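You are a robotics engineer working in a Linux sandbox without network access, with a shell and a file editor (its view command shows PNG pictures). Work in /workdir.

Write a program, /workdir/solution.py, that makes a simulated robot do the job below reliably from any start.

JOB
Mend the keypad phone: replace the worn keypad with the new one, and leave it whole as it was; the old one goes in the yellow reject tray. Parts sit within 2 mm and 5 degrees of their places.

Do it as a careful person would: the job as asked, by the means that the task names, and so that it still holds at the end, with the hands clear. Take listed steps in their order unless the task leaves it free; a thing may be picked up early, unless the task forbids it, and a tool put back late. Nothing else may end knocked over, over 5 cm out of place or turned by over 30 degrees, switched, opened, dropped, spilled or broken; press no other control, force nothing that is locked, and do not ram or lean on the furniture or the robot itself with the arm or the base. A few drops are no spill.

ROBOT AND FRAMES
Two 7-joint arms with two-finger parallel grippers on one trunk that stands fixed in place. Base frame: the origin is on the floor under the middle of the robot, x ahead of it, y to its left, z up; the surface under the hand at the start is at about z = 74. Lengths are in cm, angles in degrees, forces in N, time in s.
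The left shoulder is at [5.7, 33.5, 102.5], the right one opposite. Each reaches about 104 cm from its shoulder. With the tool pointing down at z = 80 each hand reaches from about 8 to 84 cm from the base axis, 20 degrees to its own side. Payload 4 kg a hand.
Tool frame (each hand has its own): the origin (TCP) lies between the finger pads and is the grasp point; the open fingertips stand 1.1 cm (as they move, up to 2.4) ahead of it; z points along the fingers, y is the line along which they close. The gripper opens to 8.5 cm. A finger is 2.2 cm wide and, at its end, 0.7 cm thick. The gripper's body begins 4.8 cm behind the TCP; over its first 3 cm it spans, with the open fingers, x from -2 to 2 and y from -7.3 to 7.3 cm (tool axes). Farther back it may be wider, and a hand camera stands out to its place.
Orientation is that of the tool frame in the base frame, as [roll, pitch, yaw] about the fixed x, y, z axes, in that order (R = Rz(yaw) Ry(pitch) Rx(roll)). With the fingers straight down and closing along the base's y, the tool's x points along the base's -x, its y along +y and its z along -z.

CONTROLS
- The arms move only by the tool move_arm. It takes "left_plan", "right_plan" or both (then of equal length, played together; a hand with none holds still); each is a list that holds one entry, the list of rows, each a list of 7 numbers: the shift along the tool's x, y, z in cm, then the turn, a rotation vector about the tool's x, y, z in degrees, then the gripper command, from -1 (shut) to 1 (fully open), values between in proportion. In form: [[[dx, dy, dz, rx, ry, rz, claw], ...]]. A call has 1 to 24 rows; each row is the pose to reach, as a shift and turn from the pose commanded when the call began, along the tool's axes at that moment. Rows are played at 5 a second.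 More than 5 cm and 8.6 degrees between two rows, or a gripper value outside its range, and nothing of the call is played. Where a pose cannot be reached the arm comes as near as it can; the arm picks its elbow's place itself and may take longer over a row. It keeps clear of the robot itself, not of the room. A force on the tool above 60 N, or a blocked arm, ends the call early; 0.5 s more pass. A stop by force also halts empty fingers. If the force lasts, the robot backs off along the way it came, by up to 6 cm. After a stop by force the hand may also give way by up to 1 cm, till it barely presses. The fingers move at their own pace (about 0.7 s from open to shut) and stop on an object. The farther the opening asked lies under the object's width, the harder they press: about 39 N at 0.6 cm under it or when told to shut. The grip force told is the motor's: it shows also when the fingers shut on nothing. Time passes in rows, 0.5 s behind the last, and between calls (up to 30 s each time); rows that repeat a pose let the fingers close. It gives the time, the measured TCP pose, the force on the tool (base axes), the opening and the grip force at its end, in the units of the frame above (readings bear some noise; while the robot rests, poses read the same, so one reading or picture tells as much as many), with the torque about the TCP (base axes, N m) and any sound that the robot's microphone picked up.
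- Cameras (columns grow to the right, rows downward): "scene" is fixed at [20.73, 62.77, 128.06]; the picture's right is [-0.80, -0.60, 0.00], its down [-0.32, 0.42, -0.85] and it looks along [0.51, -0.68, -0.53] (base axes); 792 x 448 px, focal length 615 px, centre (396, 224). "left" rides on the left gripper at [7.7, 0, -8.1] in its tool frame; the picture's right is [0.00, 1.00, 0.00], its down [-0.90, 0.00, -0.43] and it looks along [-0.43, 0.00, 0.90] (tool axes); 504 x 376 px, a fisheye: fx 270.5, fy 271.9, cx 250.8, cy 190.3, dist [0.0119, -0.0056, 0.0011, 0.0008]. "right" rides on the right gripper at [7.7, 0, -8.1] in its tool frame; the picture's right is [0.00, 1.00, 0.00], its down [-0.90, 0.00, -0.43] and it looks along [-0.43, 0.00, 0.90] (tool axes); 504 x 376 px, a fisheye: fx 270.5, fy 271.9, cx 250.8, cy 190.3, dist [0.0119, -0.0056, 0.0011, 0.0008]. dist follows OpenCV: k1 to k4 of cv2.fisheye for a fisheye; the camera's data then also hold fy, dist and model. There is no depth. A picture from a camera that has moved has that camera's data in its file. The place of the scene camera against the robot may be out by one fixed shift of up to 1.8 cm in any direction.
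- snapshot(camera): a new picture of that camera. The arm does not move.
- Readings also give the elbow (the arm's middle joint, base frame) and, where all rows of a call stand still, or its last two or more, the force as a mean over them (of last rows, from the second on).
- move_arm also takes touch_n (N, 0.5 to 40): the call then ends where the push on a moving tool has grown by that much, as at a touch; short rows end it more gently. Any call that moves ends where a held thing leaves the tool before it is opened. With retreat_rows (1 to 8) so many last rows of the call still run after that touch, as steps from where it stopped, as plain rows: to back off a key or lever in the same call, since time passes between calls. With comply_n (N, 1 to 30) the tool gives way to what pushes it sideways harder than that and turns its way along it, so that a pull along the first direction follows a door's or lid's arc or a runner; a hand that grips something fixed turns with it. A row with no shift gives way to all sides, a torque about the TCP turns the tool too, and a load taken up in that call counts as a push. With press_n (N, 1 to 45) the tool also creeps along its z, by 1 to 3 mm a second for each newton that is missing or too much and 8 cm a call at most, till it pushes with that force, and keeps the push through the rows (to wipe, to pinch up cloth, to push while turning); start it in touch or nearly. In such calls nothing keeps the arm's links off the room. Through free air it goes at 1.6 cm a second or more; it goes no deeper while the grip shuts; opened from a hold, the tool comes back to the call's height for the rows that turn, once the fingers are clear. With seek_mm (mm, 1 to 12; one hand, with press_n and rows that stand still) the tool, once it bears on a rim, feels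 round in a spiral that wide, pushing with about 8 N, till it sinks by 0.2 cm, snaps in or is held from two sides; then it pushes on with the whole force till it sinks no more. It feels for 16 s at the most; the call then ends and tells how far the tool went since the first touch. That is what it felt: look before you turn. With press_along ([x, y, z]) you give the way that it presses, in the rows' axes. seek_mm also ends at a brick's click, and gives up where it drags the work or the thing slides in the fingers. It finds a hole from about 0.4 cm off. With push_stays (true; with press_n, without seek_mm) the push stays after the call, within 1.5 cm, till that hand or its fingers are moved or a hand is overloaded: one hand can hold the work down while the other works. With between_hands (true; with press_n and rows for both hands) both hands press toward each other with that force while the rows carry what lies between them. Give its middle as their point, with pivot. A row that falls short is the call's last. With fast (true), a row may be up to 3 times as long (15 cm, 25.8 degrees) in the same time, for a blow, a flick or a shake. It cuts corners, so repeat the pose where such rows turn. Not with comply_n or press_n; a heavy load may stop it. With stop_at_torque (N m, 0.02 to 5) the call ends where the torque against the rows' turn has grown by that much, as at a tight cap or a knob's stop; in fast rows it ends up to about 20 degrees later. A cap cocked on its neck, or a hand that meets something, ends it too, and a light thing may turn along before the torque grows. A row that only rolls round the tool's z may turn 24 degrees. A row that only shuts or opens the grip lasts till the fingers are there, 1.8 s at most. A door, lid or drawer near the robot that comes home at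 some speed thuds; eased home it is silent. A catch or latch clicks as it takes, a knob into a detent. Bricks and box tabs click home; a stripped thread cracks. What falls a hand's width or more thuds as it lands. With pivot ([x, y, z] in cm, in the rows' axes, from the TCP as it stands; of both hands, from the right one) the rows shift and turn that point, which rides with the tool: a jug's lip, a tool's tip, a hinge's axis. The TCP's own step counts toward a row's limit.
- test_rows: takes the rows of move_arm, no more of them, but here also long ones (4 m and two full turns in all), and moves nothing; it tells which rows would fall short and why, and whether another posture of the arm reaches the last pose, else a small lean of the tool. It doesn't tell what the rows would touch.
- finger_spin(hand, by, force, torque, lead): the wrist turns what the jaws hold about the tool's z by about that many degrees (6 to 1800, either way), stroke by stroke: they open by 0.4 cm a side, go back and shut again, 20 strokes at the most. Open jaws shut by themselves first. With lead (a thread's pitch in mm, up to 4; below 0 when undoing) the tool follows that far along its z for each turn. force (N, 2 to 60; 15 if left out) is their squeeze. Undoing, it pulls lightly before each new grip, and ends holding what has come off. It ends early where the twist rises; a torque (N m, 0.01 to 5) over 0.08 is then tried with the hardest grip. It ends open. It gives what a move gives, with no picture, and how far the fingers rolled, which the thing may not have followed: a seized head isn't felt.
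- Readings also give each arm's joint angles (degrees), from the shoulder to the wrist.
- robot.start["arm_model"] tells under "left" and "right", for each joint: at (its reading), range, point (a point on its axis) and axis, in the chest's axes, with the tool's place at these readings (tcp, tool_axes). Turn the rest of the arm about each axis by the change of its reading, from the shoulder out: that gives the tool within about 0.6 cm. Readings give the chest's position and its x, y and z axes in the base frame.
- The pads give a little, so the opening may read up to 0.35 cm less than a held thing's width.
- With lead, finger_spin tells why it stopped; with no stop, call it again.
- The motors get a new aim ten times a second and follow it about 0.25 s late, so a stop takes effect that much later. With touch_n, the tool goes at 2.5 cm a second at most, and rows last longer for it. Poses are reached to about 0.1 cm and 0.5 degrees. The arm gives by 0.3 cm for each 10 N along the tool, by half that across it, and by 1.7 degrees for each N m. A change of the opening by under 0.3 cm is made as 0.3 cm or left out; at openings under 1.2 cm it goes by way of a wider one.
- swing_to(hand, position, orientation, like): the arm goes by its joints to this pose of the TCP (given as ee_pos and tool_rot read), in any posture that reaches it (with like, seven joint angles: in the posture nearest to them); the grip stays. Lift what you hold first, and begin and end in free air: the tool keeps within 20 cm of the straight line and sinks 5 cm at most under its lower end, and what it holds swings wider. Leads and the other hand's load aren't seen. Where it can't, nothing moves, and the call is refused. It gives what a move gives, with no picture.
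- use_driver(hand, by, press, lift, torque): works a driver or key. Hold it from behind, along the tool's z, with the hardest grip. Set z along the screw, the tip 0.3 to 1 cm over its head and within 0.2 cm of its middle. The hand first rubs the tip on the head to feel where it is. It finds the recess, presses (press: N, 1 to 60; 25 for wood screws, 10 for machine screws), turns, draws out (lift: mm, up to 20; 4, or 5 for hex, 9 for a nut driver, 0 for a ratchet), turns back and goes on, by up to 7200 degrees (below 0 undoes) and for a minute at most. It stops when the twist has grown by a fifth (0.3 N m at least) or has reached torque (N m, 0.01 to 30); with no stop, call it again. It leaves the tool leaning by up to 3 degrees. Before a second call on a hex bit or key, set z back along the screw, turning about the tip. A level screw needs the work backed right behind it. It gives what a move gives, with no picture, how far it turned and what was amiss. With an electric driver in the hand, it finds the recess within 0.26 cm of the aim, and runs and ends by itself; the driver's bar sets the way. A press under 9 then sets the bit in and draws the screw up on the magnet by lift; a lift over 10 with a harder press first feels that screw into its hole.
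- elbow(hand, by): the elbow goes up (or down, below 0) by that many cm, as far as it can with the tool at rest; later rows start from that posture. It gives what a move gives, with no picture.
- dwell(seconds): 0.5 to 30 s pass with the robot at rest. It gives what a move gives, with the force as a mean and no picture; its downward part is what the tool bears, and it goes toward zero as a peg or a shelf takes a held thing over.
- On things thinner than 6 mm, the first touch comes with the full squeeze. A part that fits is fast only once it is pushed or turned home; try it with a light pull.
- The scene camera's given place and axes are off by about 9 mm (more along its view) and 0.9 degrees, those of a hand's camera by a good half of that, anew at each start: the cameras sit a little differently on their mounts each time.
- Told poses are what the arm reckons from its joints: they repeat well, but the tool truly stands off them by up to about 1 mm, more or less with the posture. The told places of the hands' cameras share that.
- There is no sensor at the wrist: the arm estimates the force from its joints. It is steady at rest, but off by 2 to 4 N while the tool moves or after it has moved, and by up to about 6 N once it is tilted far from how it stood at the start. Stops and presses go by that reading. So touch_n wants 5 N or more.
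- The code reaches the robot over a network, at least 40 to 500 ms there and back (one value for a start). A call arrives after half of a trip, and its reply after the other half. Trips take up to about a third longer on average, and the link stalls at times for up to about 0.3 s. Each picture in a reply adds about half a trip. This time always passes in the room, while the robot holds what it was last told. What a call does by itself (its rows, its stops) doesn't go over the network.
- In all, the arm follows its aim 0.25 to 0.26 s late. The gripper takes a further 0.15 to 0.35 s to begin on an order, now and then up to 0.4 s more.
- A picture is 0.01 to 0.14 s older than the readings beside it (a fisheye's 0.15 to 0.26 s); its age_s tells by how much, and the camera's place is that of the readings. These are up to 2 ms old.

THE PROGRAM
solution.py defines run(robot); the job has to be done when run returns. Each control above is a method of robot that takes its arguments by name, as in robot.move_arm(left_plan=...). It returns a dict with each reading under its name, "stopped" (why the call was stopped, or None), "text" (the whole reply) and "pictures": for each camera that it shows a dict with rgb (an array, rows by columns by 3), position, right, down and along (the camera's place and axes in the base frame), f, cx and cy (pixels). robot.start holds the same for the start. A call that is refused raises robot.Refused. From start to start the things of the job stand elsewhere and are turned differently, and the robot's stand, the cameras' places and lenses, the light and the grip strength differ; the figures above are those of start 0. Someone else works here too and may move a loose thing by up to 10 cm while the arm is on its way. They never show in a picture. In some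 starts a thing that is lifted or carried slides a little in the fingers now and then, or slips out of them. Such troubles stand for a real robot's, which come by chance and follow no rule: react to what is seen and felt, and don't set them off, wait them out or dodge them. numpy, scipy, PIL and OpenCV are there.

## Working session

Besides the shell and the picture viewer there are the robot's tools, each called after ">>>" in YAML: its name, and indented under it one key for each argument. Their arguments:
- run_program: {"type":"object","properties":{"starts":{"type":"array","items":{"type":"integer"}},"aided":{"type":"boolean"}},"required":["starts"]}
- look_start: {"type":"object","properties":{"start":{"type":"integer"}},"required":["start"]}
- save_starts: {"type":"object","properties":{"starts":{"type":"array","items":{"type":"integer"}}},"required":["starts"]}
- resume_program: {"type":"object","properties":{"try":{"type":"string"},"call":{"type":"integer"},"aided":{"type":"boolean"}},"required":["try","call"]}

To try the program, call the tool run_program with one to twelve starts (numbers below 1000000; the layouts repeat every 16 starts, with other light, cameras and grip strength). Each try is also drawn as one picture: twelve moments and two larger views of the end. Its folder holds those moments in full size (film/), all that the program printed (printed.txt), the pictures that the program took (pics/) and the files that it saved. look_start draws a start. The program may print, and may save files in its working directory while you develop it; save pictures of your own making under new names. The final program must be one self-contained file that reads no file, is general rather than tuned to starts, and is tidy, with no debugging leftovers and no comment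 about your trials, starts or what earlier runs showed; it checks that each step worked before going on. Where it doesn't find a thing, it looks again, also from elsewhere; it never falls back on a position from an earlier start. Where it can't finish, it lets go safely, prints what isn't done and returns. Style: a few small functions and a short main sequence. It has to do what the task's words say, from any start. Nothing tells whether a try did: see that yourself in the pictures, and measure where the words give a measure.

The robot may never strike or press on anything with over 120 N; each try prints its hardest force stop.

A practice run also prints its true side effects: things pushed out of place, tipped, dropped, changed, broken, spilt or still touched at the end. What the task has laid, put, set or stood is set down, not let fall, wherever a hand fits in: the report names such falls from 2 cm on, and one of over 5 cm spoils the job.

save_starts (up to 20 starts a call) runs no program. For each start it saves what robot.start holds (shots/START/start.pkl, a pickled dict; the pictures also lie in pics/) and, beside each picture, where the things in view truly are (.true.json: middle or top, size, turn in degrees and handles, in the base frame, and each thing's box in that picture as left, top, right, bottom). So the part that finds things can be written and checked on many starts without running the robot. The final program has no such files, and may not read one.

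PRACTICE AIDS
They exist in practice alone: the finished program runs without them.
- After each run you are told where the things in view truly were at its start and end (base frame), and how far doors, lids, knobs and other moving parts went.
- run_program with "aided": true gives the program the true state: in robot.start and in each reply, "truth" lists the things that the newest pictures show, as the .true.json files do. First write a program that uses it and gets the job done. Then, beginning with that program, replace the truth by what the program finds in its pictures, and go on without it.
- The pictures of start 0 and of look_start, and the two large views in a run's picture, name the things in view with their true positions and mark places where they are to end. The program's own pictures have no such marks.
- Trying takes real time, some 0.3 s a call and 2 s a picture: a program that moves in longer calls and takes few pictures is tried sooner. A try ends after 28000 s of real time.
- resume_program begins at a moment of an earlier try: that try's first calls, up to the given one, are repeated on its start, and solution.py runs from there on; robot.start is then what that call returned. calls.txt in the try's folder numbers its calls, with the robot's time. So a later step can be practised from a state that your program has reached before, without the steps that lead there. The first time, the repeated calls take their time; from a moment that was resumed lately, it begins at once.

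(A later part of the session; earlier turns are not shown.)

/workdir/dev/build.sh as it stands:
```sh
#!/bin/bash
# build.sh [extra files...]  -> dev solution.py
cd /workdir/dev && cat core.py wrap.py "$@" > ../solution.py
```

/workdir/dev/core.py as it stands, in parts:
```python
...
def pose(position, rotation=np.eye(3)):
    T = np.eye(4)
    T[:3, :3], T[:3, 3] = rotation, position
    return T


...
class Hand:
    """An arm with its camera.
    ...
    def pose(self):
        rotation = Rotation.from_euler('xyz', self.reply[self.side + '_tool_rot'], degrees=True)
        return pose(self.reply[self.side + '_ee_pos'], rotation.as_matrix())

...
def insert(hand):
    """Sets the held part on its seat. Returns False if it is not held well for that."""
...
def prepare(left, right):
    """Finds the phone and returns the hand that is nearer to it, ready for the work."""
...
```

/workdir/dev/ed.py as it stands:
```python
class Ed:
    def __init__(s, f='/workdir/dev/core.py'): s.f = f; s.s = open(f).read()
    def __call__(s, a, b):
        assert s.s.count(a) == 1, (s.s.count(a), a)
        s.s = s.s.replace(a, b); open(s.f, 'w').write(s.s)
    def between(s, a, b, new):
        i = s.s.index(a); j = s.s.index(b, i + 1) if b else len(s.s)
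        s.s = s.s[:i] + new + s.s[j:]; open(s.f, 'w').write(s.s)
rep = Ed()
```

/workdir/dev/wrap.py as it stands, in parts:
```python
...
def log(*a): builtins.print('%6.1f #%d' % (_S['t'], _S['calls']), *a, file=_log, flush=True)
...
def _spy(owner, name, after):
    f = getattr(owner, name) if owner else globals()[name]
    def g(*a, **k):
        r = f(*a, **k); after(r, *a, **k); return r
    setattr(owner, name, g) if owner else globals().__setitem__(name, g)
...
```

```bash
cd /workdir; for f in runs/02[2-8]*/log.txt runs/01[5-9]*/log.txt runs/02[01]*/log.txt; do grep -H -B3 -A2 "slipped out" $f 2>/dev/null | cut -c6-210; done | head -120
```

```text
022_start11/log.txt- 111.4 #50 PICK battery w 3.41 hold [-0.01  0.    2.04] [ 0.1  -0.2  -0.27] stretch 70.3
022_start11/log.txt- 113.7 #51    !! ['stopped in row 8 (left hand): the held thing left the tool; the commanded pose is now the measured one']
022_start11/log.txt- 113.7 #51    !! stopped stopped in row 8 (left hand): the held thing left the tool; the commanded pose is now the measured one
022_start11/log.txt: 113.7 #51 PRINT Starting over: the battery slipped out.
022_start11/log.txt- 116.5 #54    find battery [55.73 -5.64 74.2 ] yaw -84.4 tilt 0.0 q 0.95 | true [55.6, -5.7, 74.3] -84.0 0 | pic 14
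022_start11/log.txt- 119.1 #56    find battery [55.7  -5.58 74.2 ] yaw -84.5 tilt 0.0 q 0.95 | true [55.6, -5.7, 74.3] -84.0 0 | pic 15

022_start11/log.txt- 299.0 #161    hold battery None [0.03 0.   0.13] [-0.32 -0.82  0.01] w 3.41
022_start11/log.txt- 300.8 #162    !! ['stopped in row 2 (left hand): the held thing left the tool; the commanded pose is now the measured one']
022_start11/log.txt- 300.8 #162    !! stopped stopped in row 2 (left hand): the held thing left the tool; the commanded pose is now the measured one
022_start11/log.txt: 300.8 #162 PRINT Starting over: the battery slipped out.
022_start11/log.txt- 303.6 #165    find vice [70.57  6.62 77.57] yaw -90.0 tilt 0.0 q 0.95 | true [70.5, 5.3, 75.7] -90.0 0 | pic 41
022_start11/log.txt- 305.5 #167    find battery [70.56  7.96 77.88] yaw -89.3 tilt 0.0 q 0.92 | true [70.5, 7.9, 77.9] -89.0 0 | pic 42
022_start6/log.txt- 184.3 #87 PICK worn keypad w 3.83 hold [0.08 0.   2.34] [-0.    0.2  -0.03] stretch 62.0
022_start6/log.txt- 187.3 #89    !! ['stopped in row 6 (right hand): the held thing left the tool; the commanded pose is now the measured one']
022_start6/log.txt- 187.3 #89    !! stopped stopped in row 6 (right hand): the held thing left the tool; the commanded pose is now the measured one
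022_start6/log.txt: 187.3 #89 PRINT Starting over: the worn keypad slipped out.
022_start6/log.txt- 191.2 #92    find reject tray [ 69.03 -27.5   75.85] yaw -90.1 tilt 0.0 q 0.91 | true [69.0, -27.5, 75.7] -90.0 0 | pic 21
022_start6/log.txt- 194.3 #94    find worn keypad [ 61.85 -12.46  77.75] yaw -61.8 tilt 6.3 q 0.97 | true [61.9, -12.4, 77.8] -62.0 6 | pic 22
023_start10/log.txt- 336.7 #185 PICK back shell w 4.81 hold [0.01 0.   1.59] [-0.1   0.1  -0.23] stretch 49.7
023_start10/log.txt- 338.0 #186    !! ['stopped in row 3 (left hand): the held thing left the tool; the commanded pose is now the measured one']
023_start10/log.txt- 338.0 #186    !! stopped stopped in row 3 (left hand): the held thing left the tool; the commanded pose is now the measured one
023_start10/log.txt: 338.0 #186 PRINT Starting over: the back shell slipped out.
023_start10/log.txt- 342.0 #189    find vice [65.46  1.61 77.7 ] yaw -90.1 tilt 0.0 q 1.00 | true [65.5, 0.3, 75.7] -90.0 0 | pic 45
023_start10/log.txt- 345.0 #191    find back shell [51.49 14.56 74.81] yaw -96.5 tilt 0.0 q 1.00 | true [51.5, 14.4, 74.8] -96.0 0 | pic 46
023_start2/log.txt- 225.0 #108 PICK new keypad w 3.84 hold [0.05 0.   2.18] [ 0.1   0.1  -0.19] stretch 70.5
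023_start2/log.txt- 227.8 #110    !! ['stopped in row 5 (right hand): the held thing left the tool; the commanded pose is now the measured one']
023_start2/log.txt- 227.8 #110    !! stopped stopped in row 5 (right hand): the held thing left the tool; the commanded pose is now the measured one
023_start2/log.txt: 227.8 #110 PRINT Starting over: the new keypad slipped out.
023_start2/log.txt- 230.0 #113    find vice [60.53 -3.52 77.65] yaw -90.0 tilt 0.0 q 1.00 | true [60.5, -4.7, 75.7] -90.0 0 | pic 27
023_start2/log.txt- 232.0 #115    find new keypad None q 0.29 | true [60.8, 5.0, 76.4] -90.0 50 | pic 28
023_start8/log.txt- 270.5 #132 PICK circuit board w 4.0 hold [-0.04  0.    1.98] [ 0.   -0.   -0.46] stretch 52.3
023_start8/log.txt- 273.9 #134    !! ['stopped in row 6 (right hand): the held thing left the tool; the commanded pose is now the measured one']
023_start8/log.txt- 273.9 #134    !! stopped stopped in row 6 (right hand): the held thing left the tool; the commanded pose is now the measured one
023_start8/log.txt: 273.9 #134 PRINT Starting over: the circuit board slipped out.
023_start8/log.txt- 276.7 #137    find vice [65.46 -8.53 77.5 ] yaw -90.1 tilt 0.0 q 0.99 | true [65.5, -9.7, 75.7] -90.0 0 | pic 32
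023_start8/log.txt- 278.6 #139    find circuit board [65.49 -8.55 77.55] yaw -90.3 tilt 0.0 q 0.89 | true [65.5, -8.5, 77.6] -90.0 0 | pic 33
024_start34/log.txt- 371.7 #193 PICK circuit board w 4.0 hold [-0.01  0.    1.93] [-0.1  -0.   -0.23] stretch 65.3
024_start34/log.txt- 372.8 #194    !! ['stopped in row 3 (right hand): the held thing left the tool; the commanded pose is now the measured one']
024_start34/log.txt- 372.8 #194    !! stopped stopped in row 3 (right hand): the held thing left the tool; the commanded pose is now the measured one
024_start34/log.txt: 372.8 #194 PRINT Starting over: the circuit board slipped out.
024_start34/log.txt- 377.0 #197    find vice [60.53 -3.5  77.63] yaw -90.2 tilt 0.0 q 0.99 | true [60.5, -4.7, 75.7] -90.0 0 | pic 45
024_start34/log.txt- 380.4 #199    find circuit board [44.79 18.66 74.32] yaw -90.5 tilt 0.0 q 0.98 | true [44.9, 18.6, 74.4] -90.0 0 | pic 46

024_start34/log.txt- 413.3 #218 PICK circuit board w 4.0 hold [-0.01  0.    1.87] [-0.2  -0.2  -0.31] stretch 62.5
024_start34/log.txt- 414.8 #220    !! ['stopped in row 1 (right hand): the held thing left the tool; the commanded pose is now the measured one']
024_start34/log.txt- 414.8 #220    !! stopped stopped in row 1 (right hand): the held thing left the tool; the commanded pose is now the measured one
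024_start34/log.txt: 414.8 #220 PRINT Starting over: the circuit board slipped out.
024_start34/log.txt- 417.9 #223    find vice [60.51 -3.55 77.63] yaw -90.0 tilt 0.0 q 0.99 | true [60.5, -4.7, 75.7] -90.0 0 | pic 51
024_start34/log.txt- 420.0 #225    find circuit board [53.94  5.6  75.02] yaw -91.1 tilt 0.0 q 0.93 | true [54.0, 5.5, 75.0] -91.0 0 | pic 52
025_start37/log.txt- 109.4 #51 PICK battery w 3.41 hold [0.06 0.   2.05] [ 0.1   0.   -0.09] stretch 61.3
025_start37/log.txt- 114.2 #53    !! ['stopped in row 6 (left hand): the held thing left the tool; the commanded pose is now the measured one']
025_start37/log.txt- 114.2 #53    !! stopped stopped in row 6 (left hand): the held thing left the tool; the commanded pose is now the measured one
025_start37/log.txt: 114.2 #53 PRINT Starting over: the battery slipped out.
025_start37/log.txt- 116.9 #56    find battery [52.17  1.05 74.77] yaw 11.7 tilt 10.9 q 0.95 | true [52.2, 0.9, 74.8] 12.0 11 | pic 14
025_start37/log.txt- 119.8 #58    find battery [52.22  1.02 74.89] yaw 11.8 tilt 10.9 q 0.88 | true [52.2, 0.9, 74.8] 12.0 11 | pic 15
027_start48/log.txt- 193.9 #78 PICK circuit board w 4.0 hold [0.01 0.   1.81] [0.1  0.1  0.29] stretch 59.3
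027_start48/log.txt- 201.7 #82    !! ['stopped in row 4 (left hand): the held thing left the tool; the commanded pose is now the measured one']
027_start48/log.txt- 201.7 #82    !! stopped stopped in row 4 (left hand): the held thing left the tool; the commanded pose is now the measured one
027_start48/log.txt: 201.7 #82 PRINT Starting over: the circuit board slipped out.
027_start48/log.txt- 204.8 #85    find circuit board [44.71 10.93 74.4 ] yaw 0.7 tilt 0.0 q 0.92 | true [44.7, 10.9, 74.4] 1.0 0 | pic 18
027_start48/log.txt- 208.0 #87    find circuit board [44.73 10.9  74.41] yaw 0.7 tilt 0.0 q 0.92 | true [44.7, 10.9, 74.4] 1.0 0 | pic 19
027_start53/log.txt- 137.9 #62    grip 2.4 -> 3.41 27.9 [-2.4, -0.7, 1.6] z 79.98
027_start53/log.txt- 139.9 #63    !! ['stopped in row 6 (left hand): the held thing left the tool; the commanded pose is now the measured one']
027_start53/log.txt- 139.9 #63    !! stopped stopped in row 6 (left hand): the held thing left the tool; the commanded pose is now the measured one
027_start53/log.txt: 139.9 #63 PRINT Starting over: the battery slipped out.
027_start53/log.txt- 142.5 #66    find battery [60.82  7.85 78.11] yaw -88.8 tilt 4.0 q 0.95 | true [60.9, 7.9, 78.0] -89.0 4 | pic 15
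027_start53/log.txt- 150.1 #70    grip 2.4 -> 3.41 27.6 [-0.1, -0.3, 0.7] z 80.13
028_start49/log.txt- 238.1 #103 PICK circuit board w 4.0 hold [0.   0.   1.82] [-0.24 -1.22 -0.08] stretch 71.8
028_start49/log.txt- 245.3 #107    !! ['stopped in row 4 (right hand): the held thing left the tool; the commanded pose is now the measured one']
028_start49/log.txt- 245.3 #107    !! stopped stopped in row 4 (right hand): the held thing left the tool; the commanded pose is now the measured one
028_start49/log.txt: 245.3 #107 PRINT Starting over: the circuit board slipped out.
028_start49/log.txt- 247.7 #110    find circuit board [55.46 -4.54 74.29] yaw -11.2 tilt 0.0 q 0.95 | true [55.4, -4.6, 74.4] -11.0 0 | pic 23
028_start49/log.txt- 250.3 #112    find circuit board [55.45 -4.56 74.34] yaw -10.9 tilt 0.0 q 0.94 | true [55.4, -4.6, 74.4] -11.0 0 | pic 24
028_start56/log.txt- 429.5 #190 PICK new keypad w 4.39 hold [0.01 0.   2.39] [-39.02 -39.11  83.18] stretch 69.1
028_start56/log.txt- 433.0 #192    !! ['stopped in row 9 (right hand): the held thing left the tool; the commanded pose is now the measured one']
028_start56/log.txt- 433.0 #192    !! stopped stopped in row 9 (right hand): the held thing left the tool; the commanded pose is now the measured one
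028_start56/log.txt: 433.0 #192 PRINT Starting over: the new keypad slipped out.
028_start56/log.txt- 439.6 #195    find vice [65.52 -8.58 77.63] yaw -90.2 tilt 0.0 q 1.00 | true [65.5, -9.7, 75.7] -90.0 0 | pic 43
028_start56/log.txt- 443.4 #197    find new keypad [ 49.81 -11.77  74.66] yaw 17.5 tilt 8.5 q 1.00 | true [49.7, -11.8, 74.7] 18.0 9 | pic 44
020_start1/log.txt- 205.4 #91 PICK worn keypad w 3.89 hold [0.07 0.   2.45] [-0.2   3.7  -0.01] stretch 72.2
020_start1/log.txt- 207.2 #93    !! ['stopped in row 1 (right hand): the held thing left the tool; the commanded pose is now the measured one']
020_start1/log.txt- 207.2 #93    !! stopped stopped in row 1 (right hand): the held thing left the tool; the commanded pose is now the measured one
020_start1/log.txt: 207.2 #93 PRINT Starting over: the worn keypad slipped out.
020_start1/log.txt- 215.0 #97    find reject tray [ 79.11 -22.27  74.28] yaw 0.1 tilt 0.0 q 0.88 | true [79.0, -22.5, 75.7] -90.0 0 | pic 21
020_start1/log.txt- 222.7 #100    find worn keypad [70.48 -0.52 76.81] yaw -89.3 tilt 0.0 q 0.99 | true [70.5, -0.6, 76.8] -89.0 0 | pic 22
020_start1/log.txt- 232.0 #105 PICK worn keypad w 3.89 hold [0.02 0.   2.49] [-0.1   4.3   0.02] stretch 72.0
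020_start1/log.txt- 234.8 #107    !! ['stopped in row 6 (right hand): the held thing left the tool; the commanded pose is now the measured one']
020_start1/log.txt- 234.8 #107    !! stopped stopped in row 6 (right hand): the held thing left the tool; the commanded pose is now the measured one
020_start1/log.txt: 234.8 #107 PRINT Starting over: the worn keypad slipped out.
020_start1/log.txt- 238.6 #110    find reject tray [ 79.01 -22.47  75.96] yaw 90.3 tilt 0.0 q 0.90 | true [79.0, -22.5, 75.7] -90.0 0 | pic 23
020_start1/log.txt- 242.3 #112    find worn keypad [71.35 -5.3  77.62] yaw -69.7 tilt 0.0 q 0.97 | true [71.4, -5.4, 77.6] -70.0 0 | pic 24

020_start1/log.txt- 624.9 #298    track battery [70.46 -4.73 78.89] yaw 90.4 tilt 0.2 q 0.80 | true [70.5, -4.8, 78.8] 90.0 1 | pic 60
020_start1/log.txt- 624.9 #298    hold battery True [ 0.02 -0.01 -0.05] [ 0.   -0.    0.18] w 3.41
020_start1/log.txt- 627.1 #300    !! ['stopped in row 3 (right hand): the held thing left the tool; the commanded pose is now the measured one']
020_start1/log.txt: 627.1 #300 PRINT Starting over: the battery slipped out.
020_start1/log.txt- 629.7 #303    find vice [70.51 -3.44 77.73] yaw 90.1 tilt 0.0 q 0.86 | true [70.5, -4.7, 75.7] -90.0 0 | pic 61
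020_start1/log.txt- 632.4 #305    find battery [71.75 -4.78 78.14] yaw 91.2 tilt 6.5 q 0.84 | true [71.8, -4.8, 78.1] 91.0 6 | pic 62

020_start1/log.txt- 643.1 #312    track battery [70.51 -4.81 79.01] yaw 90.1 tilt 1.8 q 0.78 | true [70.5, -4.9, 78.9] 90.0 0 | pic 63
020_start1/log.txt- 643.1 #312    hold battery True [0.05 0.01 0.02] [ 0.82 -1.9   0.2 ] w 3.41
020_start1/log.txt- 645.5 #314    !! ['stopped in row 3 (right hand): the held thing left the tool; the commanded pose is now the measured one']
020_start1/log.txt: 645.5 #314 PRINT Starting over: the battery slipped out.
020_start1/log.txt- 648.1 #317    find vice [70.5  -3.46 77.69] yaw 90.1 tilt 0.0 q 0.94 | true [70.5, -4.7, 75.7] -90.0 0 | pic 64
020_start1/log.txt- 650.7 #319    find battery [70.54 -4.86 78.02] yaw 90.1 tilt 0.0 q 0.94 | true [70.5, -4.9, 77.9] 90.0 0 | pic 65
021_start1/log.txt- 154.6 #72 PICK circuit board w 4.03 hold [-0.01  0.    1.96] [-0.1  -0.3  -0.37] stretch 71.8
021_start1/log.txt- 157.4 #74    !! ['stopped in row 6 (right hand): the held thing left the tool; the commanded pose is now the measured one']
021_start1/log.txt- 157.4 #74    !! stopped stopped in row 6 (right hand): the held thing left the tool; the commanded pose is now the measured one
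021_start1/log.txt: 157.4 #74 PRINT Starting over: the circuit board slipped out.
021_start1/log.txt- 159.9 #77    find circuit board [59.2  -3.25 74.64] yaw -71.7 tilt 8.3 q 0.97 | true [59.3, -3.5, 74.7] -75.0 9 | pic 18
021_start1/log.txt- 162.9 #79    find circuit board [59.25 -3.41 74.64] yaw -71.8 tilt 8.3 q 0.97 | true [59.3, -3.5, 74.7] -75.0 9 | pic 19
```

```bash
cd /workdir/dev && cat > /tmp/p.py <<'EOF'
import sys; sys.path.insert(0, '/workdir/dev')
from ed import rep
rep('''        if abs(hand.width - width) < .4:
''', '''        if -.4 < hand.width - width < (.05 if part.soft else .2):
''')
EOF
python3 /tmp/p.py; grep -h "grip .* -> .* [123][0-9]\.[0-9] " /workdir/runs/02[2-8]*/log.txt | awk '{print $4, $6}' | sort | uniq -c | awk '{printf "%s:%s->%s  ", $1, $2, $3} END {print ""}'; cp core.py ../solution.py; cd ..; python3 -c "import solution"; rm -rf __pycache__
```

```text
42:2.4->3.39  85:2.4->3.4  32:2.4->3.41  2:2.4->3.43  1:3.0->3.77  3:3.0->3.82  9:3.0->3.83  116:3.0->3.84  34:3.0->3.85  2:3.0->3.87  8:3.0->3.88  4:3.0->3.89  1:3.0->3.91  1:3.0->3.97  1:3.0->3.98  14:3.0->3.99  76:3.0->4.0  30:3.0->4.01  4:3.0->4.02  1:3.0->4.03  1:3.0->4.11  1:3.0->4.12  2:3.6->4.39  1:3.6->4.4  1:3.6->4.45  27:3.79->4.79  78:3.79->4.8  18:3.79->4.81  2:3.79->4.83  4:3.79->4.84  1:3.79->4.85  2:4.3->5.28  2:4.3->5.32  1:4.3->5.4  
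```

>>> run_program:
  starts: [100,101,102,103,104,105,106,107,108,109,110,111]
  aided: false

```text
start 100: the program ran to its end; ended at 67 s after 28 calls; force stops 0; side effects: none; picture: runs/029_start100/film.png
truly, at the start (base frame, cm): new keypad middle [59.5, 11.5, 75.7], turned -90.0 degrees; front shell middle [60.5, -3.5, 77.0], turned -90.0 degrees; back shell middle [60.5, -3.5, 77.6], turned -90.0 degrees; tray top [69.0, -22.5, 75.0], turned -90.0 degrees; phone vice middle [60.5, -4.7, 75.7], turned -90.0 degrees; green job board middle [63.5, -3.5, 74.6], turned -90.0 degrees; yellow reject tray middle [69.0, -22.5, 75.7], turned -90.0 degrees
truly, at the end (base frame, cm): new keypad middle [59.5, 11.5, 75.7], turned -90.0 degrees; front shell middle [60.5, -3.5, 77.0], turned -90.0 degrees; back shell middle [60.5, -3.5, 77.6], turned -90.0 degrees; tray top [69.0, -22.5, 75.0], turned -90.0 degrees; phone vice middle [60.5, -4.7, 75.7], turned -90.0 degrees; green job board middle [63.5, -3.5, 74.6], turned -90.0 degrees; yellow reject tray middle [69.0, -22.5, 75.7], turned -90.0 degrees; keypad leaflet middle [87.1, -7.2, 87.3], turned -92.0 degrees; microfibre cloth middle [38.3, 61.2, 75.8], its own corners [[35.5, 64.6, 74.1], [31.1, 54.6, 74.1], [36.4, 54.7, 74.1], [49.2, 68.7, 74.1]], 35% lying open
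Stopped: the phone is not felt where it is seen. Not put in place: worn keypad, new keypad, circuit board, battery, back shell

start 101: the program ran to its end; ended at 395 s after 218 calls; force stops 0; side effects: none; picture: runs/029_start101/film.png
truly, at the start (base frame, cm): new keypad middle [59.5, 21.5, 75.7], turned -90.0 degrees; front shell middle [60.5, 6.5, 77.0], turned -90.0 degrees; back shell middle [60.5, 6.5, 77.6], turned -90.0 degrees; tray top [69.0, -12.5, 75.0], turned -90.0 degrees; phone vice middle [60.5, 5.3, 75.7], turned -90.0 degrees; yellow reject tray middle [69.0, -12.5, 75.7], turned -90.0 degrees; green job board middle [63.5, 6.5, 74.6], turned -90.0 degrees; keypad leaflet middle [87.5, 13.6, 87.3], turned -86.0 degrees
truly, at the end (base frame, cm): front shell middle [60.5, 6.5, 77.0], turned -90.0 degrees; back shell middle [60.5, 6.5, 77.6], turned -90.0 degrees; worn keypad middle [69.1, -12.6, 75.4], turned -36.0 degrees; tray top [69.0, -12.5, 75.0], turned -90.0 degrees; yellow reject tray middle [69.0, -12.5, 75.7], turned -90.0 degrees; phone vice middle [60.5, 5.3, 75.7], turned -90.0 degrees; green job board middle [63.5, 6.5, 74.6], turned -90.0 degrees; keypad leaflet middle [87.5, 13.6, 87.3], turned -86.0 degrees
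Starting over: the worn keypad slipped out.
The phone is mended.

start 102: the program ran to its end; ended at 439 s after 209 calls; force stops 0; side effects: none; picture: runs/029_start102/film.png
truly, at the start (base frame, cm): new keypad middle [59.5, 6.5, 75.7], turned -90.0 degrees; front shell middle [60.5, -8.5, 77.0], turned -90.0 degrees; back shell middle [60.5, -8.5, 77.6], turned -90.0 degrees; tray top [69.0, -27.5, 75.0], turned -90.0 degrees; phone vice middle [60.5, -9.7, 75.7], turned -90.0 degrees; green job board middle [63.5, -8.5, 74.6], turned -90.0 degrees; yellow reject tray middle [69.0, -27.5, 75.7], turned -90.0 degrees
truly, at the end (base frame, cm): new keypad middle [60.5, -5.6, 76.8], turned -90.0 degrees; front shell middle [60.5, -8.5, 77.0], turned -90.0 degrees; back shell middle [60.5, -8.5, 77.6], turned -90.0 degrees; worn keypad middle [69.2, -27.5, 75.4], turned 6.0 degrees; tray top [69.0, -27.5, 75.0], turned -90.0 degrees; yellow reject tray middle [69.0, -27.5, 75.7], turned -90.0 degrees; keypad leaflet middle [87.4, -17.3, 87.3], turned -92.0 degrees; phone vice middle [60.5, -9.7, 75.7], turned -90.0 degrees; green job board middle [63.5, -8.5, 74.6], turned -90.0 degrees; microfibre cloth middle [38.3, 56.2, 75.8], its own corners [[35.5, 59.6, 74.1], [31.1, 49.6, 74.1], [36.4, 49.7, 74.1], [49.2, 63.7, 74.1]], 35% lying open
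The phone is mended.

start 103: the program ran to its end; ended at 380 s after 203 calls; force stops 0; side effects: none; picture: runs/029_start103/film.png
truly, at the start (base frame, cm): new keypad middle [64.5, 21.5, 75.7], turned -90.0 degrees; front shell middle [65.5, 6.5, 77.0], turned -90.0 degrees; back shell middle [65.5, 6.5, 77.6], turned -90.0 degrees; tray top [74.0, -12.5, 75.0], turned -90.0 degrees; yellow reject tray middle [74.0, -12.5, 75.7], turned -90.0 degrees; phone vice middle [65.5, 5.3, 75.7], turned -90.0 degrees; green job board middle [68.5, 6.5, 74.6], turned -90.0 degrees
truly, at the end (base frame, cm): front shell middle [65.5, 6.5, 77.0], turned -90.0 degrees; back shell middle [65.5, 6.5, 77.6], turned -90.0 degrees; worn keypad middle [74.1, -12.7, 75.4], turned -35.0 degrees; tray top [74.0, -12.5, 75.0], turned -90.0 degrees; yellow reject tray middle [74.0, -12.5, 75.7], turned -90.0 degrees; keypad leaflet middle [92.9, 0.3, 87.3], turned -95.0 degrees; phone vice middle [65.5, 5.3, 75.7], turned -90.0 degrees; green job board middle [68.5, 6.5, 74.6], turned -90.0 degrees
The phone is mended.

start 104: the program ran to its end; ended at 438 s after 238 calls; force stops 0; side effects: none; picture: runs/029_start104/film.png
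truly, at the start (base frame, cm): new keypad middle [64.5, 6.5, 75.7], turned -90.0 degrees; front shell middle [65.5, -8.5, 77.0], turned -90.0 degrees; back shell middle [65.5, -8.5, 77.6], turned -90.0 degrees; tray top [74.0, -27.5, 75.0], turned -90.0 degrees; phone vice middle [65.5, -9.7, 75.7], turned -90.0 degrees; green job board middle [68.5, -8.5, 74.6], turned -90.0 degrees; yellow reject tray middle [74.0, -27.5, 75.7], turned -90.0 degrees
truly, at the end (base frame, cm): new keypad middle [65.5, -5.6, 76.8], turned -90.0 degrees; front shell middle [65.5, -8.5, 77.0], turned -90.0 degrees; back shell middle [65.5, -8.5, 77.6], turned -90.0 degrees; worn keypad middle [74.0, -27.5, 75.4], turned 5.0 degrees; tray top [74.0, -27.5, 75.0], turned -90.0 degrees; yellow reject tray middle [74.0, -27.5, 75.7], turned -90.0 degrees; phone vice middle [65.5, -9.7, 75.7], turned -90.0 degrees; green job board middle [68.5, -8.5, 74.6], turned -90.0 degrees; keypad leaflet middle [93.4, -7.9, 87.3], turned -89.0 degrees; microfibre cloth middle [43.3, 56.2, 75.8], its own corners [[40.5, 59.6, 74.1], [36.1, 49.6, 74.1], [41.4, 49.8, 74.1], [54.2, 63.7, 74.1]], 35% lying open
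Starting over: the worn keypad slipped out.
The phone is mended.

start 105: the program ran to its end; ended at 378 s after 202 calls; force stops 0; side effects: none; picture: runs/029_start105/film.png
truly, at the start (base frame, cm): new keypad middle [64.5, 21.5, 75.7], turned -90.0 degrees; front shell middle [65.5, 6.5, 77.0], turned -90.0 degrees; back shell middle [65.5, 6.5, 77.6], turned -90.0 degrees; tray top [74.0, -12.5, 75.0], turned -90.0 degrees; phone vice middle [65.5, 5.3, 75.7], turned -90.0 degrees; green job board middle [68.5, 6.5, 74.6], turned -90.0 degrees; yellow reject tray middle [74.0, -12.5, 75.7], turned -90.0 degrees
truly, at the end (base frame, cm): front shell middle [65.5, 6.5, 77.0], turned -90.0 degrees; back shell middle [65.5, 6.5, 77.6], turned -90.0 degrees; worn keypad middle [74.2, -12.6, 75.4], turned -33.0 degrees; tray top [74.0, -12.5, 75.0], turned -90.0 degrees; yellow reject tray middle [74.0, -12.5, 75.7], turned -90.0 degrees; phone vice middle [65.5, 5.3, 75.7], turned -90.0 degrees; green job board middle [68.5, 6.5, 74.6], turned -90.0 degrees; keypad leaflet middle [93.5, 10.7, 87.3], turned -93.0 degrees
Starting over: the battery slipped out.
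The phone is mended.

start 106: the program ran to its end; ended at 465 s after 209 calls; force stops 0; side effects: none; picture: runs/029_start106/film.png
truly, at the start (base frame, cm): new keypad middle [64.5, 16.5, 75.7], turned -90.0 degrees; front shell middle [65.5, 1.5, 77.0], turned -90.0 degrees; back shell middle [65.5, 1.5, 77.6], turned -90.0 degrees; tray top [74.0, -17.5, 75.0], turned -90.0 degrees; yellow reject tray middle [74.0, -17.5, 75.7], turned -90.0 degrees; phone vice middle [65.5, 0.3, 75.7], turned -90.0 degrees; green job board middle [68.5, 1.5, 74.6], turned -90.0 degrees
truly, at the end (base frame, cm): front shell middle [65.5, 1.5, 77.0], turned -90.0 degrees; back shell middle [65.5, 1.5, 77.6], turned -90.0 degrees; worn keypad middle [74.2, -17.8, 75.4], turned -37.0 degrees; tray top [74.0, -17.5, 75.0], turned -90.0 degrees; yellow reject tray middle [74.0, -17.5, 75.7], turned -90.0 degrees; phone vice middle [65.5, 0.3, 75.7], turned -90.0 degrees; green job board middle [68.5, 1.5, 74.6], turned -90.0 degrees; keypad leaflet middle [92.7, 10.7, 87.3], turned -85.0 degrees
The phone is mended.

start 107: the program ran to its end; ended at 480 s after 265 calls; force stops 0; side effects: none; picture: runs/029_start107/film.png
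truly, at the start (base frame, cm): new keypad middle [69.5, 21.5, 75.7], turned -90.0 degrees; front shell middle [70.5, 6.5, 77.0], turned -90.0 degrees; back shell middle [70.5, 6.5, 77.6], turned -90.0 degrees; tray top [79.0, -12.5, 75.0], turned -90.0 degrees; phone vice middle [70.5, 5.3, 75.7], turned -90.0 degrees; green job board middle [73.5, 6.5, 74.6], turned -90.0 degrees
truly, at the end (base frame, cm): front shell middle [70.5, 6.5, 77.0], turned -90.0 degrees; back shell middle [70.5, 6.5, 77.6], turned -90.0 degrees; worn keypad middle [79.3, -12.8, 75.4], turned -32.0 degrees; tray top [79.0, -12.5, 75.0], turned -90.0 degrees; yellow reject tray middle [79.0, -12.5, 75.7], turned -90.0 degrees; keypad leaflet middle [96.5, 0.7, 87.3], turned -91.0 degrees; phone vice middle [70.5, 5.3, 75.7], turned -90.0 degrees; green job board middle [73.5, 6.5, 74.6], turned -90.0 degrees
Starting over: the fingers did not get hold of the battery.
The phone is mended.

start 108: the program ran to its end; ended at 422 s after 237 calls; force stops 0; side effects: none; picture: runs/029_start108/film.png
truly, at the start (base frame, cm): new keypad middle [64.5, 16.5, 75.7], turned -90.0 degrees; front shell middle [65.5, 1.5, 77.0], turned -90.0 degrees; back shell middle [65.5, 1.5, 77.6], turned -90.0 degrees; tray top [74.0, -17.5, 75.0], turned -90.0 degrees; phone vice middle [65.5, 0.3, 75.7], turned -90.0 degrees; green job board middle [68.5, 1.5, 74.6], turned -90.0 degrees; yellow reject tray middle [74.0, -17.5, 75.7], turned -90.0 degrees
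truly, at the end (base frame, cm): front shell middle [65.5, 1.5, 77.0], turned -90.0 degrees; back shell middle [65.5, 1.5, 77.6], turned -90.0 degrees; worn keypad middle [74.1, -17.8, 75.4], turned -37.0 degrees; tray top [74.0, -17.5, 75.0], turned -90.0 degrees; yellow reject tray middle [74.0, -17.5, 75.7], turned -90.0 degrees; keypad leaflet middle [93.1, -4.5, 87.3], turned -86.0 degrees; phone vice middle [65.5, 0.3, 75.7], turned -90.0 degrees; green job board middle [68.5, 1.5, 74.6], turned -90.0 degrees
Starting over: the fingers did not get hold of the circuit board.
The phone is mended.

start 109: the program ran to its end; ended at 518 s after 229 calls; force stops 0; side effects: none; picture: runs/029_start109/film.png
truly, at the start (base frame, cm): new keypad middle [69.5, 11.5, 75.7], turned -90.0 degrees; front shell middle [70.5, -3.5, 77.0], turned -90.0 degrees; back shell middle [70.5, -3.5, 77.6], turned -90.0 degrees; tray top [79.0, -22.5, 75.0], turned -90.0 degrees; phone vice middle [70.5, -4.7, 75.7], turned -90.0 degrees; green job board middle [73.5, -3.5, 74.6], turned -90.0 degrees; yellow reject tray middle [79.0, -22.5, 75.7], turned -90.0 degrees
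truly, at the end (base frame, cm): new keypad middle [70.6, -0.6, 76.8], turned -90.0 degrees; front shell middle [70.5, -3.5, 77.0], turned -90.0 degrees; back shell middle [70.5, -3.5, 77.6], turned -90.0 degrees; worn keypad middle [79.2, -22.3, 75.4], turned 9.0 degrees; tray top [79.0, -22.5, 75.0], turned -90.0 degrees; yellow reject tray middle [79.0, -22.5, 75.7], turned -90.0 degrees; phone vice middle [70.5, -4.7, 75.7], turned -90.0 degrees; green job board middle [73.5, -3.5, 74.6], turned -90.0 degrees; keypad leaflet middle [98.3, 1.7, 87.3], turned -94.0 degrees; microfibre cloth middle [48.3, 61.2, 75.8], its own corners [[45.5, 64.6, 74.1], [41.1, 54.6, 74.1], [46.4, 54.8, 74.1], [59.2, 68.7, 74.1]], 35% lying open
Starting over: the new keypad slipped out.
The phone is mended.

start 110: the program ran to its end; ended at 398 s after 203 calls; force stops 0; side effects: none; picture: runs/029_start110/film.png
truly, at the start (base frame, cm): new keypad middle [64.5, 16.5, 75.7], turned -90.0 degrees; front shell middle [65.5, 1.5, 77.0], turned -90.0 degrees; back shell middle [65.5, 1.5, 77.6], turned -90.0 degrees; tray top [74.0, -17.5, 75.0], turned -90.0 degrees; phone vice middle [65.5, 0.3, 75.7], turned -90.0 degrees; green job board middle [68.5, 1.5, 74.6], turned -90.0 degrees; yellow reject tray middle [74.0, -17.5, 75.7], turned -90.0 degrees
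truly, at the end (base frame, cm): front shell middle [65.5, 1.5, 77.0], turned -90.0 degrees; back shell middle [65.5, 1.5, 77.6], turned -90.0 degrees; worn keypad middle [74.3, -17.7, 75.4], turned -36.0 degrees; tray top [74.0, -17.5, 75.0], turned -90.0 degrees; yellow reject tray middle [74.0, -17.5, 75.7], turned -90.0 degrees; keypad leaflet middle [92.9, -7.7, 87.3], turned -84.0 degrees; phone vice middle [65.5, 0.3, 75.7], turned -90.0 degrees; green job board middle [68.5, 1.5, 74.6], turned -90.0 degrees
The phone is mended.

start 111: the program ran to its end; ended at 391 s after 205 calls; force stops 0; side effects: none; picture: runs/029_start111/film.png
truly, at the start (base frame, cm): new keypad middle [69.5, 26.5, 75.7], turned -90.0 degrees; front shell middle [70.5, 11.5, 77.0], turned -90.0 degrees; back shell middle [70.5, 11.5, 77.6], turned -90.0 degrees; tray top [79.0, -7.5, 75.0], turned -90.0 degrees; phone vice middle [70.5, 10.3, 75.7], turned -90.0 degrees
truly, at the end (base frame, cm): front shell middle [70.5, 11.5, 77.0], turned -90.0 degrees; back shell middle [70.5, 11.5, 77.6], turned -90.0 degrees; worn keypad middle [79.2, -7.7, 75.4], turned -29.0 degrees; tray top [79.0, -7.5, 75.0], turned -90.0 degrees; yellow reject tray middle [79.0, -7.5, 75.7], turned -90.0 degrees; phone vice middle [70.5, 10.3, 75.7], turned -90.0 degrees; green job board middle [73.5, 11.5, 74.6], turned -90.0 degrees; keypad leaflet middle [96.9, 17.1, 87.3], turned -88.0 degrees
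Starting over: the circuit board slipped out.
The phone is mended.
```

```bash
cd /workdir; ls runs/029_start100 runs/029_start100/pics | head -80; cat runs/029_start100/calls.txt | cut -c1-260 | tail -30
```

```text
runs/029_start100:
calls.txt
film
film.png
pics
printed.txt
solution.py

runs/029_start100/pics:
000_left.json
000_left.png
000_right.json
000_right.png
000_scene.json
000_scene.png
005_left.json
005_left.png
011_right.json
011_right.png
015_right.json
015_right.png
018_right.json
018_right.png
020_right.json
020_right.png
022_right.json
022_right.png
025_right.json
025_right.png
027_right.json
027_right.png
1 3.3 s swing_to
2 7.2 s swing_to
3 10.9 s move_arm
4 11.0 s snapshot
5 20.1 s swing_to
6 25.3 s move_arm
7 28.5 s move_arm
8 28.6 s snapshot
9 35.5 s move_arm
10 38.3 s move_arm
11 38.4 s snapshot
12 40.8 s move_arm
13 40.9 s snapshot
14 43.2 s move_arm
15 43.3 s snapshot
16 45.7 s move_arm
17 45.8 s snapshot
18 48.2 s move_arm
19 48.3 s snapshot
20 50.7 s move_arm
21 50.9 s snapshot
22 52.8 s move_arm
23 54.3 s move_arm
24 59.5 s move_arm
25 62.9 s move_arm
26 64.3 s move_arm
27 65.3 s move_arm
28 66.6 s move_arm
```

View /workdir/runs/029_start100/film.png

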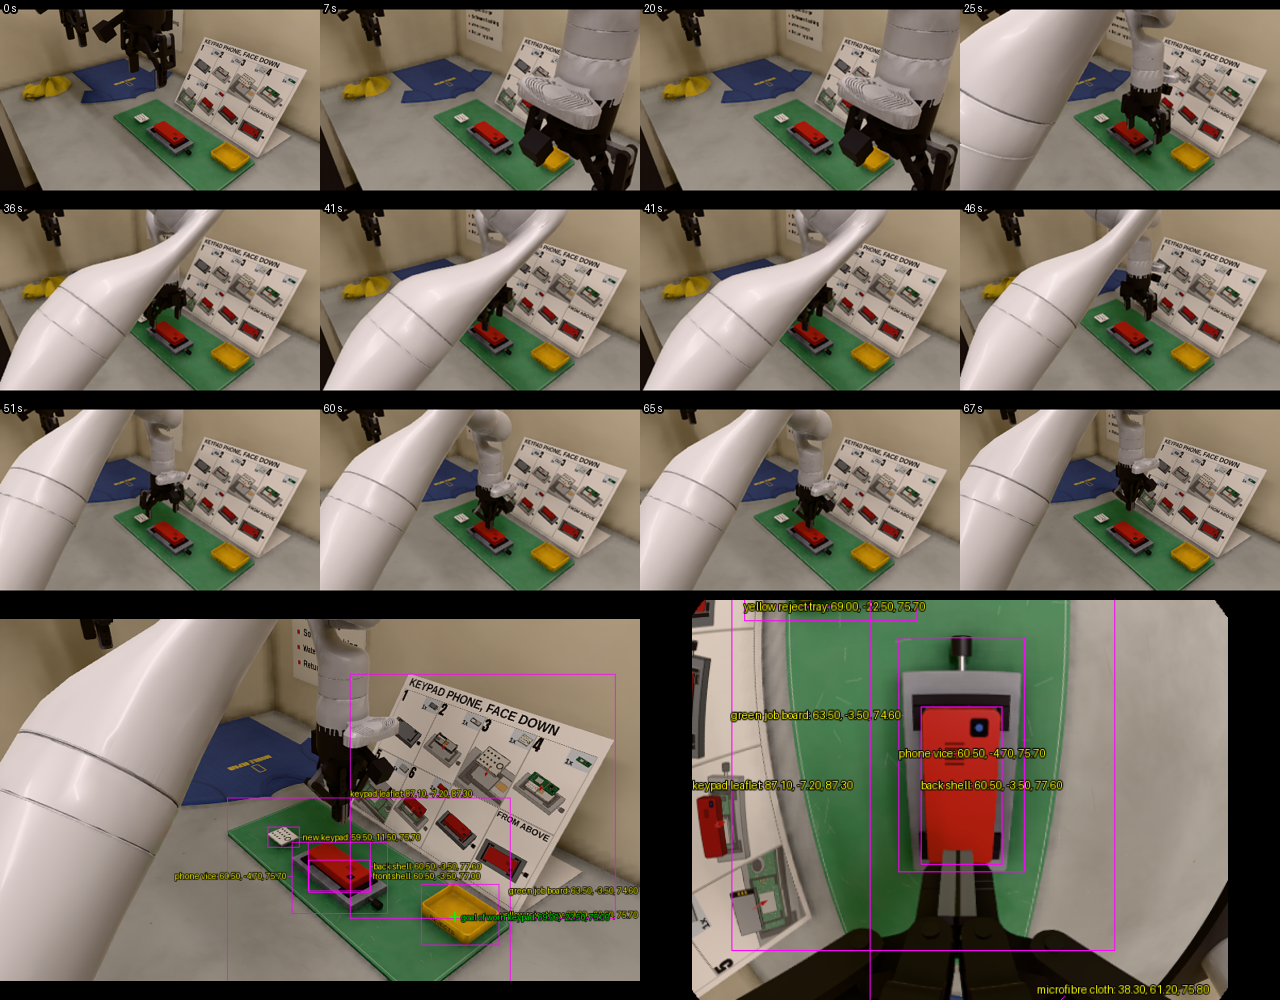

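```bash
cd /workdir/dev; cat > t1.py <<'EOF'

def FAULT(p, kw): pass
_spy(Hand, 'play', lambda r, h, poses, **k: k and log('   play', k, len(poses), 'from', poses[0][:3, 3], 'to', poses[-1][:3, 3], '->', h.pose[:3, 3], h.reply[h.side + '_ft_force'], repr(h.reply['stopped'])))
def MAIN(robot):
    hands = Hand(robot, 'left'), Hand(robot, 'right')
    prepare(*hands)
EOF
./build.sh t1.py
```

```text
(no output)
```

>>> run_program:
  starts: [100]
  aided: true

```text
start 100: the program ran to its end; ended at 61 s after 25 calls; force stops 0; side effects: kp back is still touched; picture: runs/030_start100/film.png
truly, at the start (base frame, cm): new keypad middle [59.5, 11.5, 75.7], turned -90.0 degrees; front shell middle [60.5, -3.5, 77.0], turned -90.0 degrees; back shell middle [60.5, -3.5, 77.6], turned -90.0 degrees; tray top [69.0, -22.5, 75.0], turned -90.0 degrees; phone vice middle [60.5, -4.7, 75.7], turned -90.0 degrees; green job board middle [63.5, -3.5, 74.6], turned -90.0 degrees; yellow reject tray middle [69.0, -22.5, 75.7], turned -90.0 degrees
truly, at the end (base frame, cm): new keypad middle [59.5, 11.5, 75.7], turned -90.0 degrees; front shell middle [60.5, -3.5, 77.0], turned -90.0 degrees; back shell middle [60.5, -3.5, 77.6], turned -90.0 degrees; tray top [69.0, -22.5, 75.0], turned -90.0 degrees; phone vice middle [60.5, -4.7, 75.7], turned -90.0 degrees; green job board middle [63.5, -3.5, 74.6], turned -90.0 degrees; yellow reject tray middle [69.0, -22.5, 75.7], turned -90.0 degrees; keypad leaflet middle [87.1, -7.2, 87.3], turned -92.0 degrees; microfibre cloth middle [38.3, 61.2, 75.8], its own corners [[35.5, 64.6, 74.1], [31.1, 54.6, 74.1], [36.4, 54.7, 74.1], [49.2, 68.7, 74.1]], 35% lying open; shop t-shirt middle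 [72.8, 49.9, 74.2], its own corners (two of the hem, then the upper outer ends) [[89.4, 73.1, 74.2], [56.1, 73.1, 74.2], [47.5, 38.4, 74.3], [98.0, 38.4, 74.3]], the middle of its top edge [72.8, 29.6, 74.2], 100% lying open
```

```bash
cd /workdir; cut -c1-230 runs/030_start100/log.txt; echo; grep -h -m1 "touch_down" runs/02[2-8]*/log.txt | awk '{print $5}' | sort -n | tr '\n' ' '
```

```text
  10.9 #4    find back shell [60.21 -3.53 77.04] yaw -89.4 tilt 0.0 q 0.91 | true [60.5, -3.5, 77.6] -90.0 0 | pic 0
  27.5 #8    find back shell [60.59 -3.67 78.8 ] yaw -90.1 tilt 0.0 q 0.98 | true [60.5, -3.5, 77.6] -90.0 0 | pic 1
  36.9 #11    track back shell [60.41 -3.44 78.84] yaw -90.5 tilt 0.0 q 1.00 | true [60.5, -3.5, 77.6] -90.0 0 | pic 2
  39.4 #13    track back shell [60.5  -3.39 78.75] yaw -90.5 tilt 0.0 q 0.95 | true [60.5, -3.5, 77.6] -90.0 0 | pic 3
  41.8 #15    track back shell [60.7  -3.41 78.76] yaw -90.5 tilt 0.0 q 0.73 | true [60.5, -3.5, 77.6] -90.0 0 | pic 4
  44.3 #17    track back shell [60.81 -3.5  78.98] yaw -90.5 tilt 0.0 q 0.69 | true [60.5, -3.5, 77.6] -90.0 0 | pic 5
  46.7 #19    track back shell [60.67 -3.59 78.8 ] yaw -90.2 tilt 0.0 q 1.00 | true [60.5, -3.5, 77.6] -90.0 0 | pic 6
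  49.1 #21    track back shell [60.52 -3.63 78.71] yaw -90.3 tilt 0.0 q 0.98 | true [60.5, -3.5, 77.6] -90.0 0 | pic 7
  52.7 #23    play {'touch_n': 8} 5 from [60.63 -3.72 82.49] to [60.59 -3.67 83.53] -> [60.57 -3.65 83.55] [-2.2, -1.1, 1.1] None
  57.9 #24    play {'touch_n': 6} 23 from [60.57 -3.65 83.47] to [60.58 -3.66 81.82] -> [60.65 -3.67 81.85] [-2.6, -2.0, 0.8] None
  61.5 #25    play {'touch_n': 6} 15 from [60.58 -3.66 81.75] to [60.59 -3.67 80.73] -> [60.51 -3.67 80.86] [-1.8, -2.8, 5.2] None
  61.5 #25    touch_down gap -0.17 xy err [-0.08 -0.  ] [-1.8, -2.8, 5.2] lean 0 stretch 63.0 free
  61.5 #25 EXC Traceback (most recent call last):
  File "solution.py", line 824, in run
    try: (MAIN if 'MAIN' in globals() else _run)(p)
         ~~~~~~~~~~~~~~~~~~~~~~~~~~~~~~~~~~~~~~~^^^
  File "solution.py", line 835, in MAIN
    prepare(*hands)
    ~~~~~~~^^^^^^^^
  File "solution.py", line 730, in prepare
    calibrate(hand)
    ~~~~~~~~~^^^^^^
  File "solution.py", line 793, in g
    r = f(*a, **k); after(r, *a, **k); return r
  File "solution.py", line 523, in calibrate
    phone[2, 3] = touch_phone(hand, phone) - SHELL.corners[0, 2]
                  ~~~~~~~~~~~^^^^^^^^^^^^^
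  File "solution.py", line 500, in touch_phone
    raise Stuck('the phone is not felt where it is seen')
<run_path>.Stuck: the phone is not felt where it is seen

  61.5 #25 joints left [ -66.4   13.1 -100.1   57.1    6.5   81.4  118.5] [ 10.1  58.8 -29.3  98.6  53.   91.6 151.2]
  61.5 #25 joints right [ -66.    39.4 -100.5   52.3    7.    60.7 -140.2] [ 27.3  62.8  -7.7  98.5  53.3  91.8 142.5]
  61.5 #25 END cpu 6 pics 8

0.18 0.20 0.21 0.37 0.38 0.43 0.46 0.50 0.52 0.53 0.55 0.56 0.57 0.61 0.62 0.66 0.66 0.69 0.74 0.75 0.76 0.79 0.80 0.83 0.84 0.87 0.95 0.97 0.98 0.99 0.99 0.99 1.02 1.03 1.03 1.06 1.08 1.14 1.20 1.22 1.24 1.26 1.27 1.28 1.33 1.35 1.37 1.38 1.39 1.40 1.42 1.49 1.52 1.73 1.73 1.86 2.05 2.10 
```

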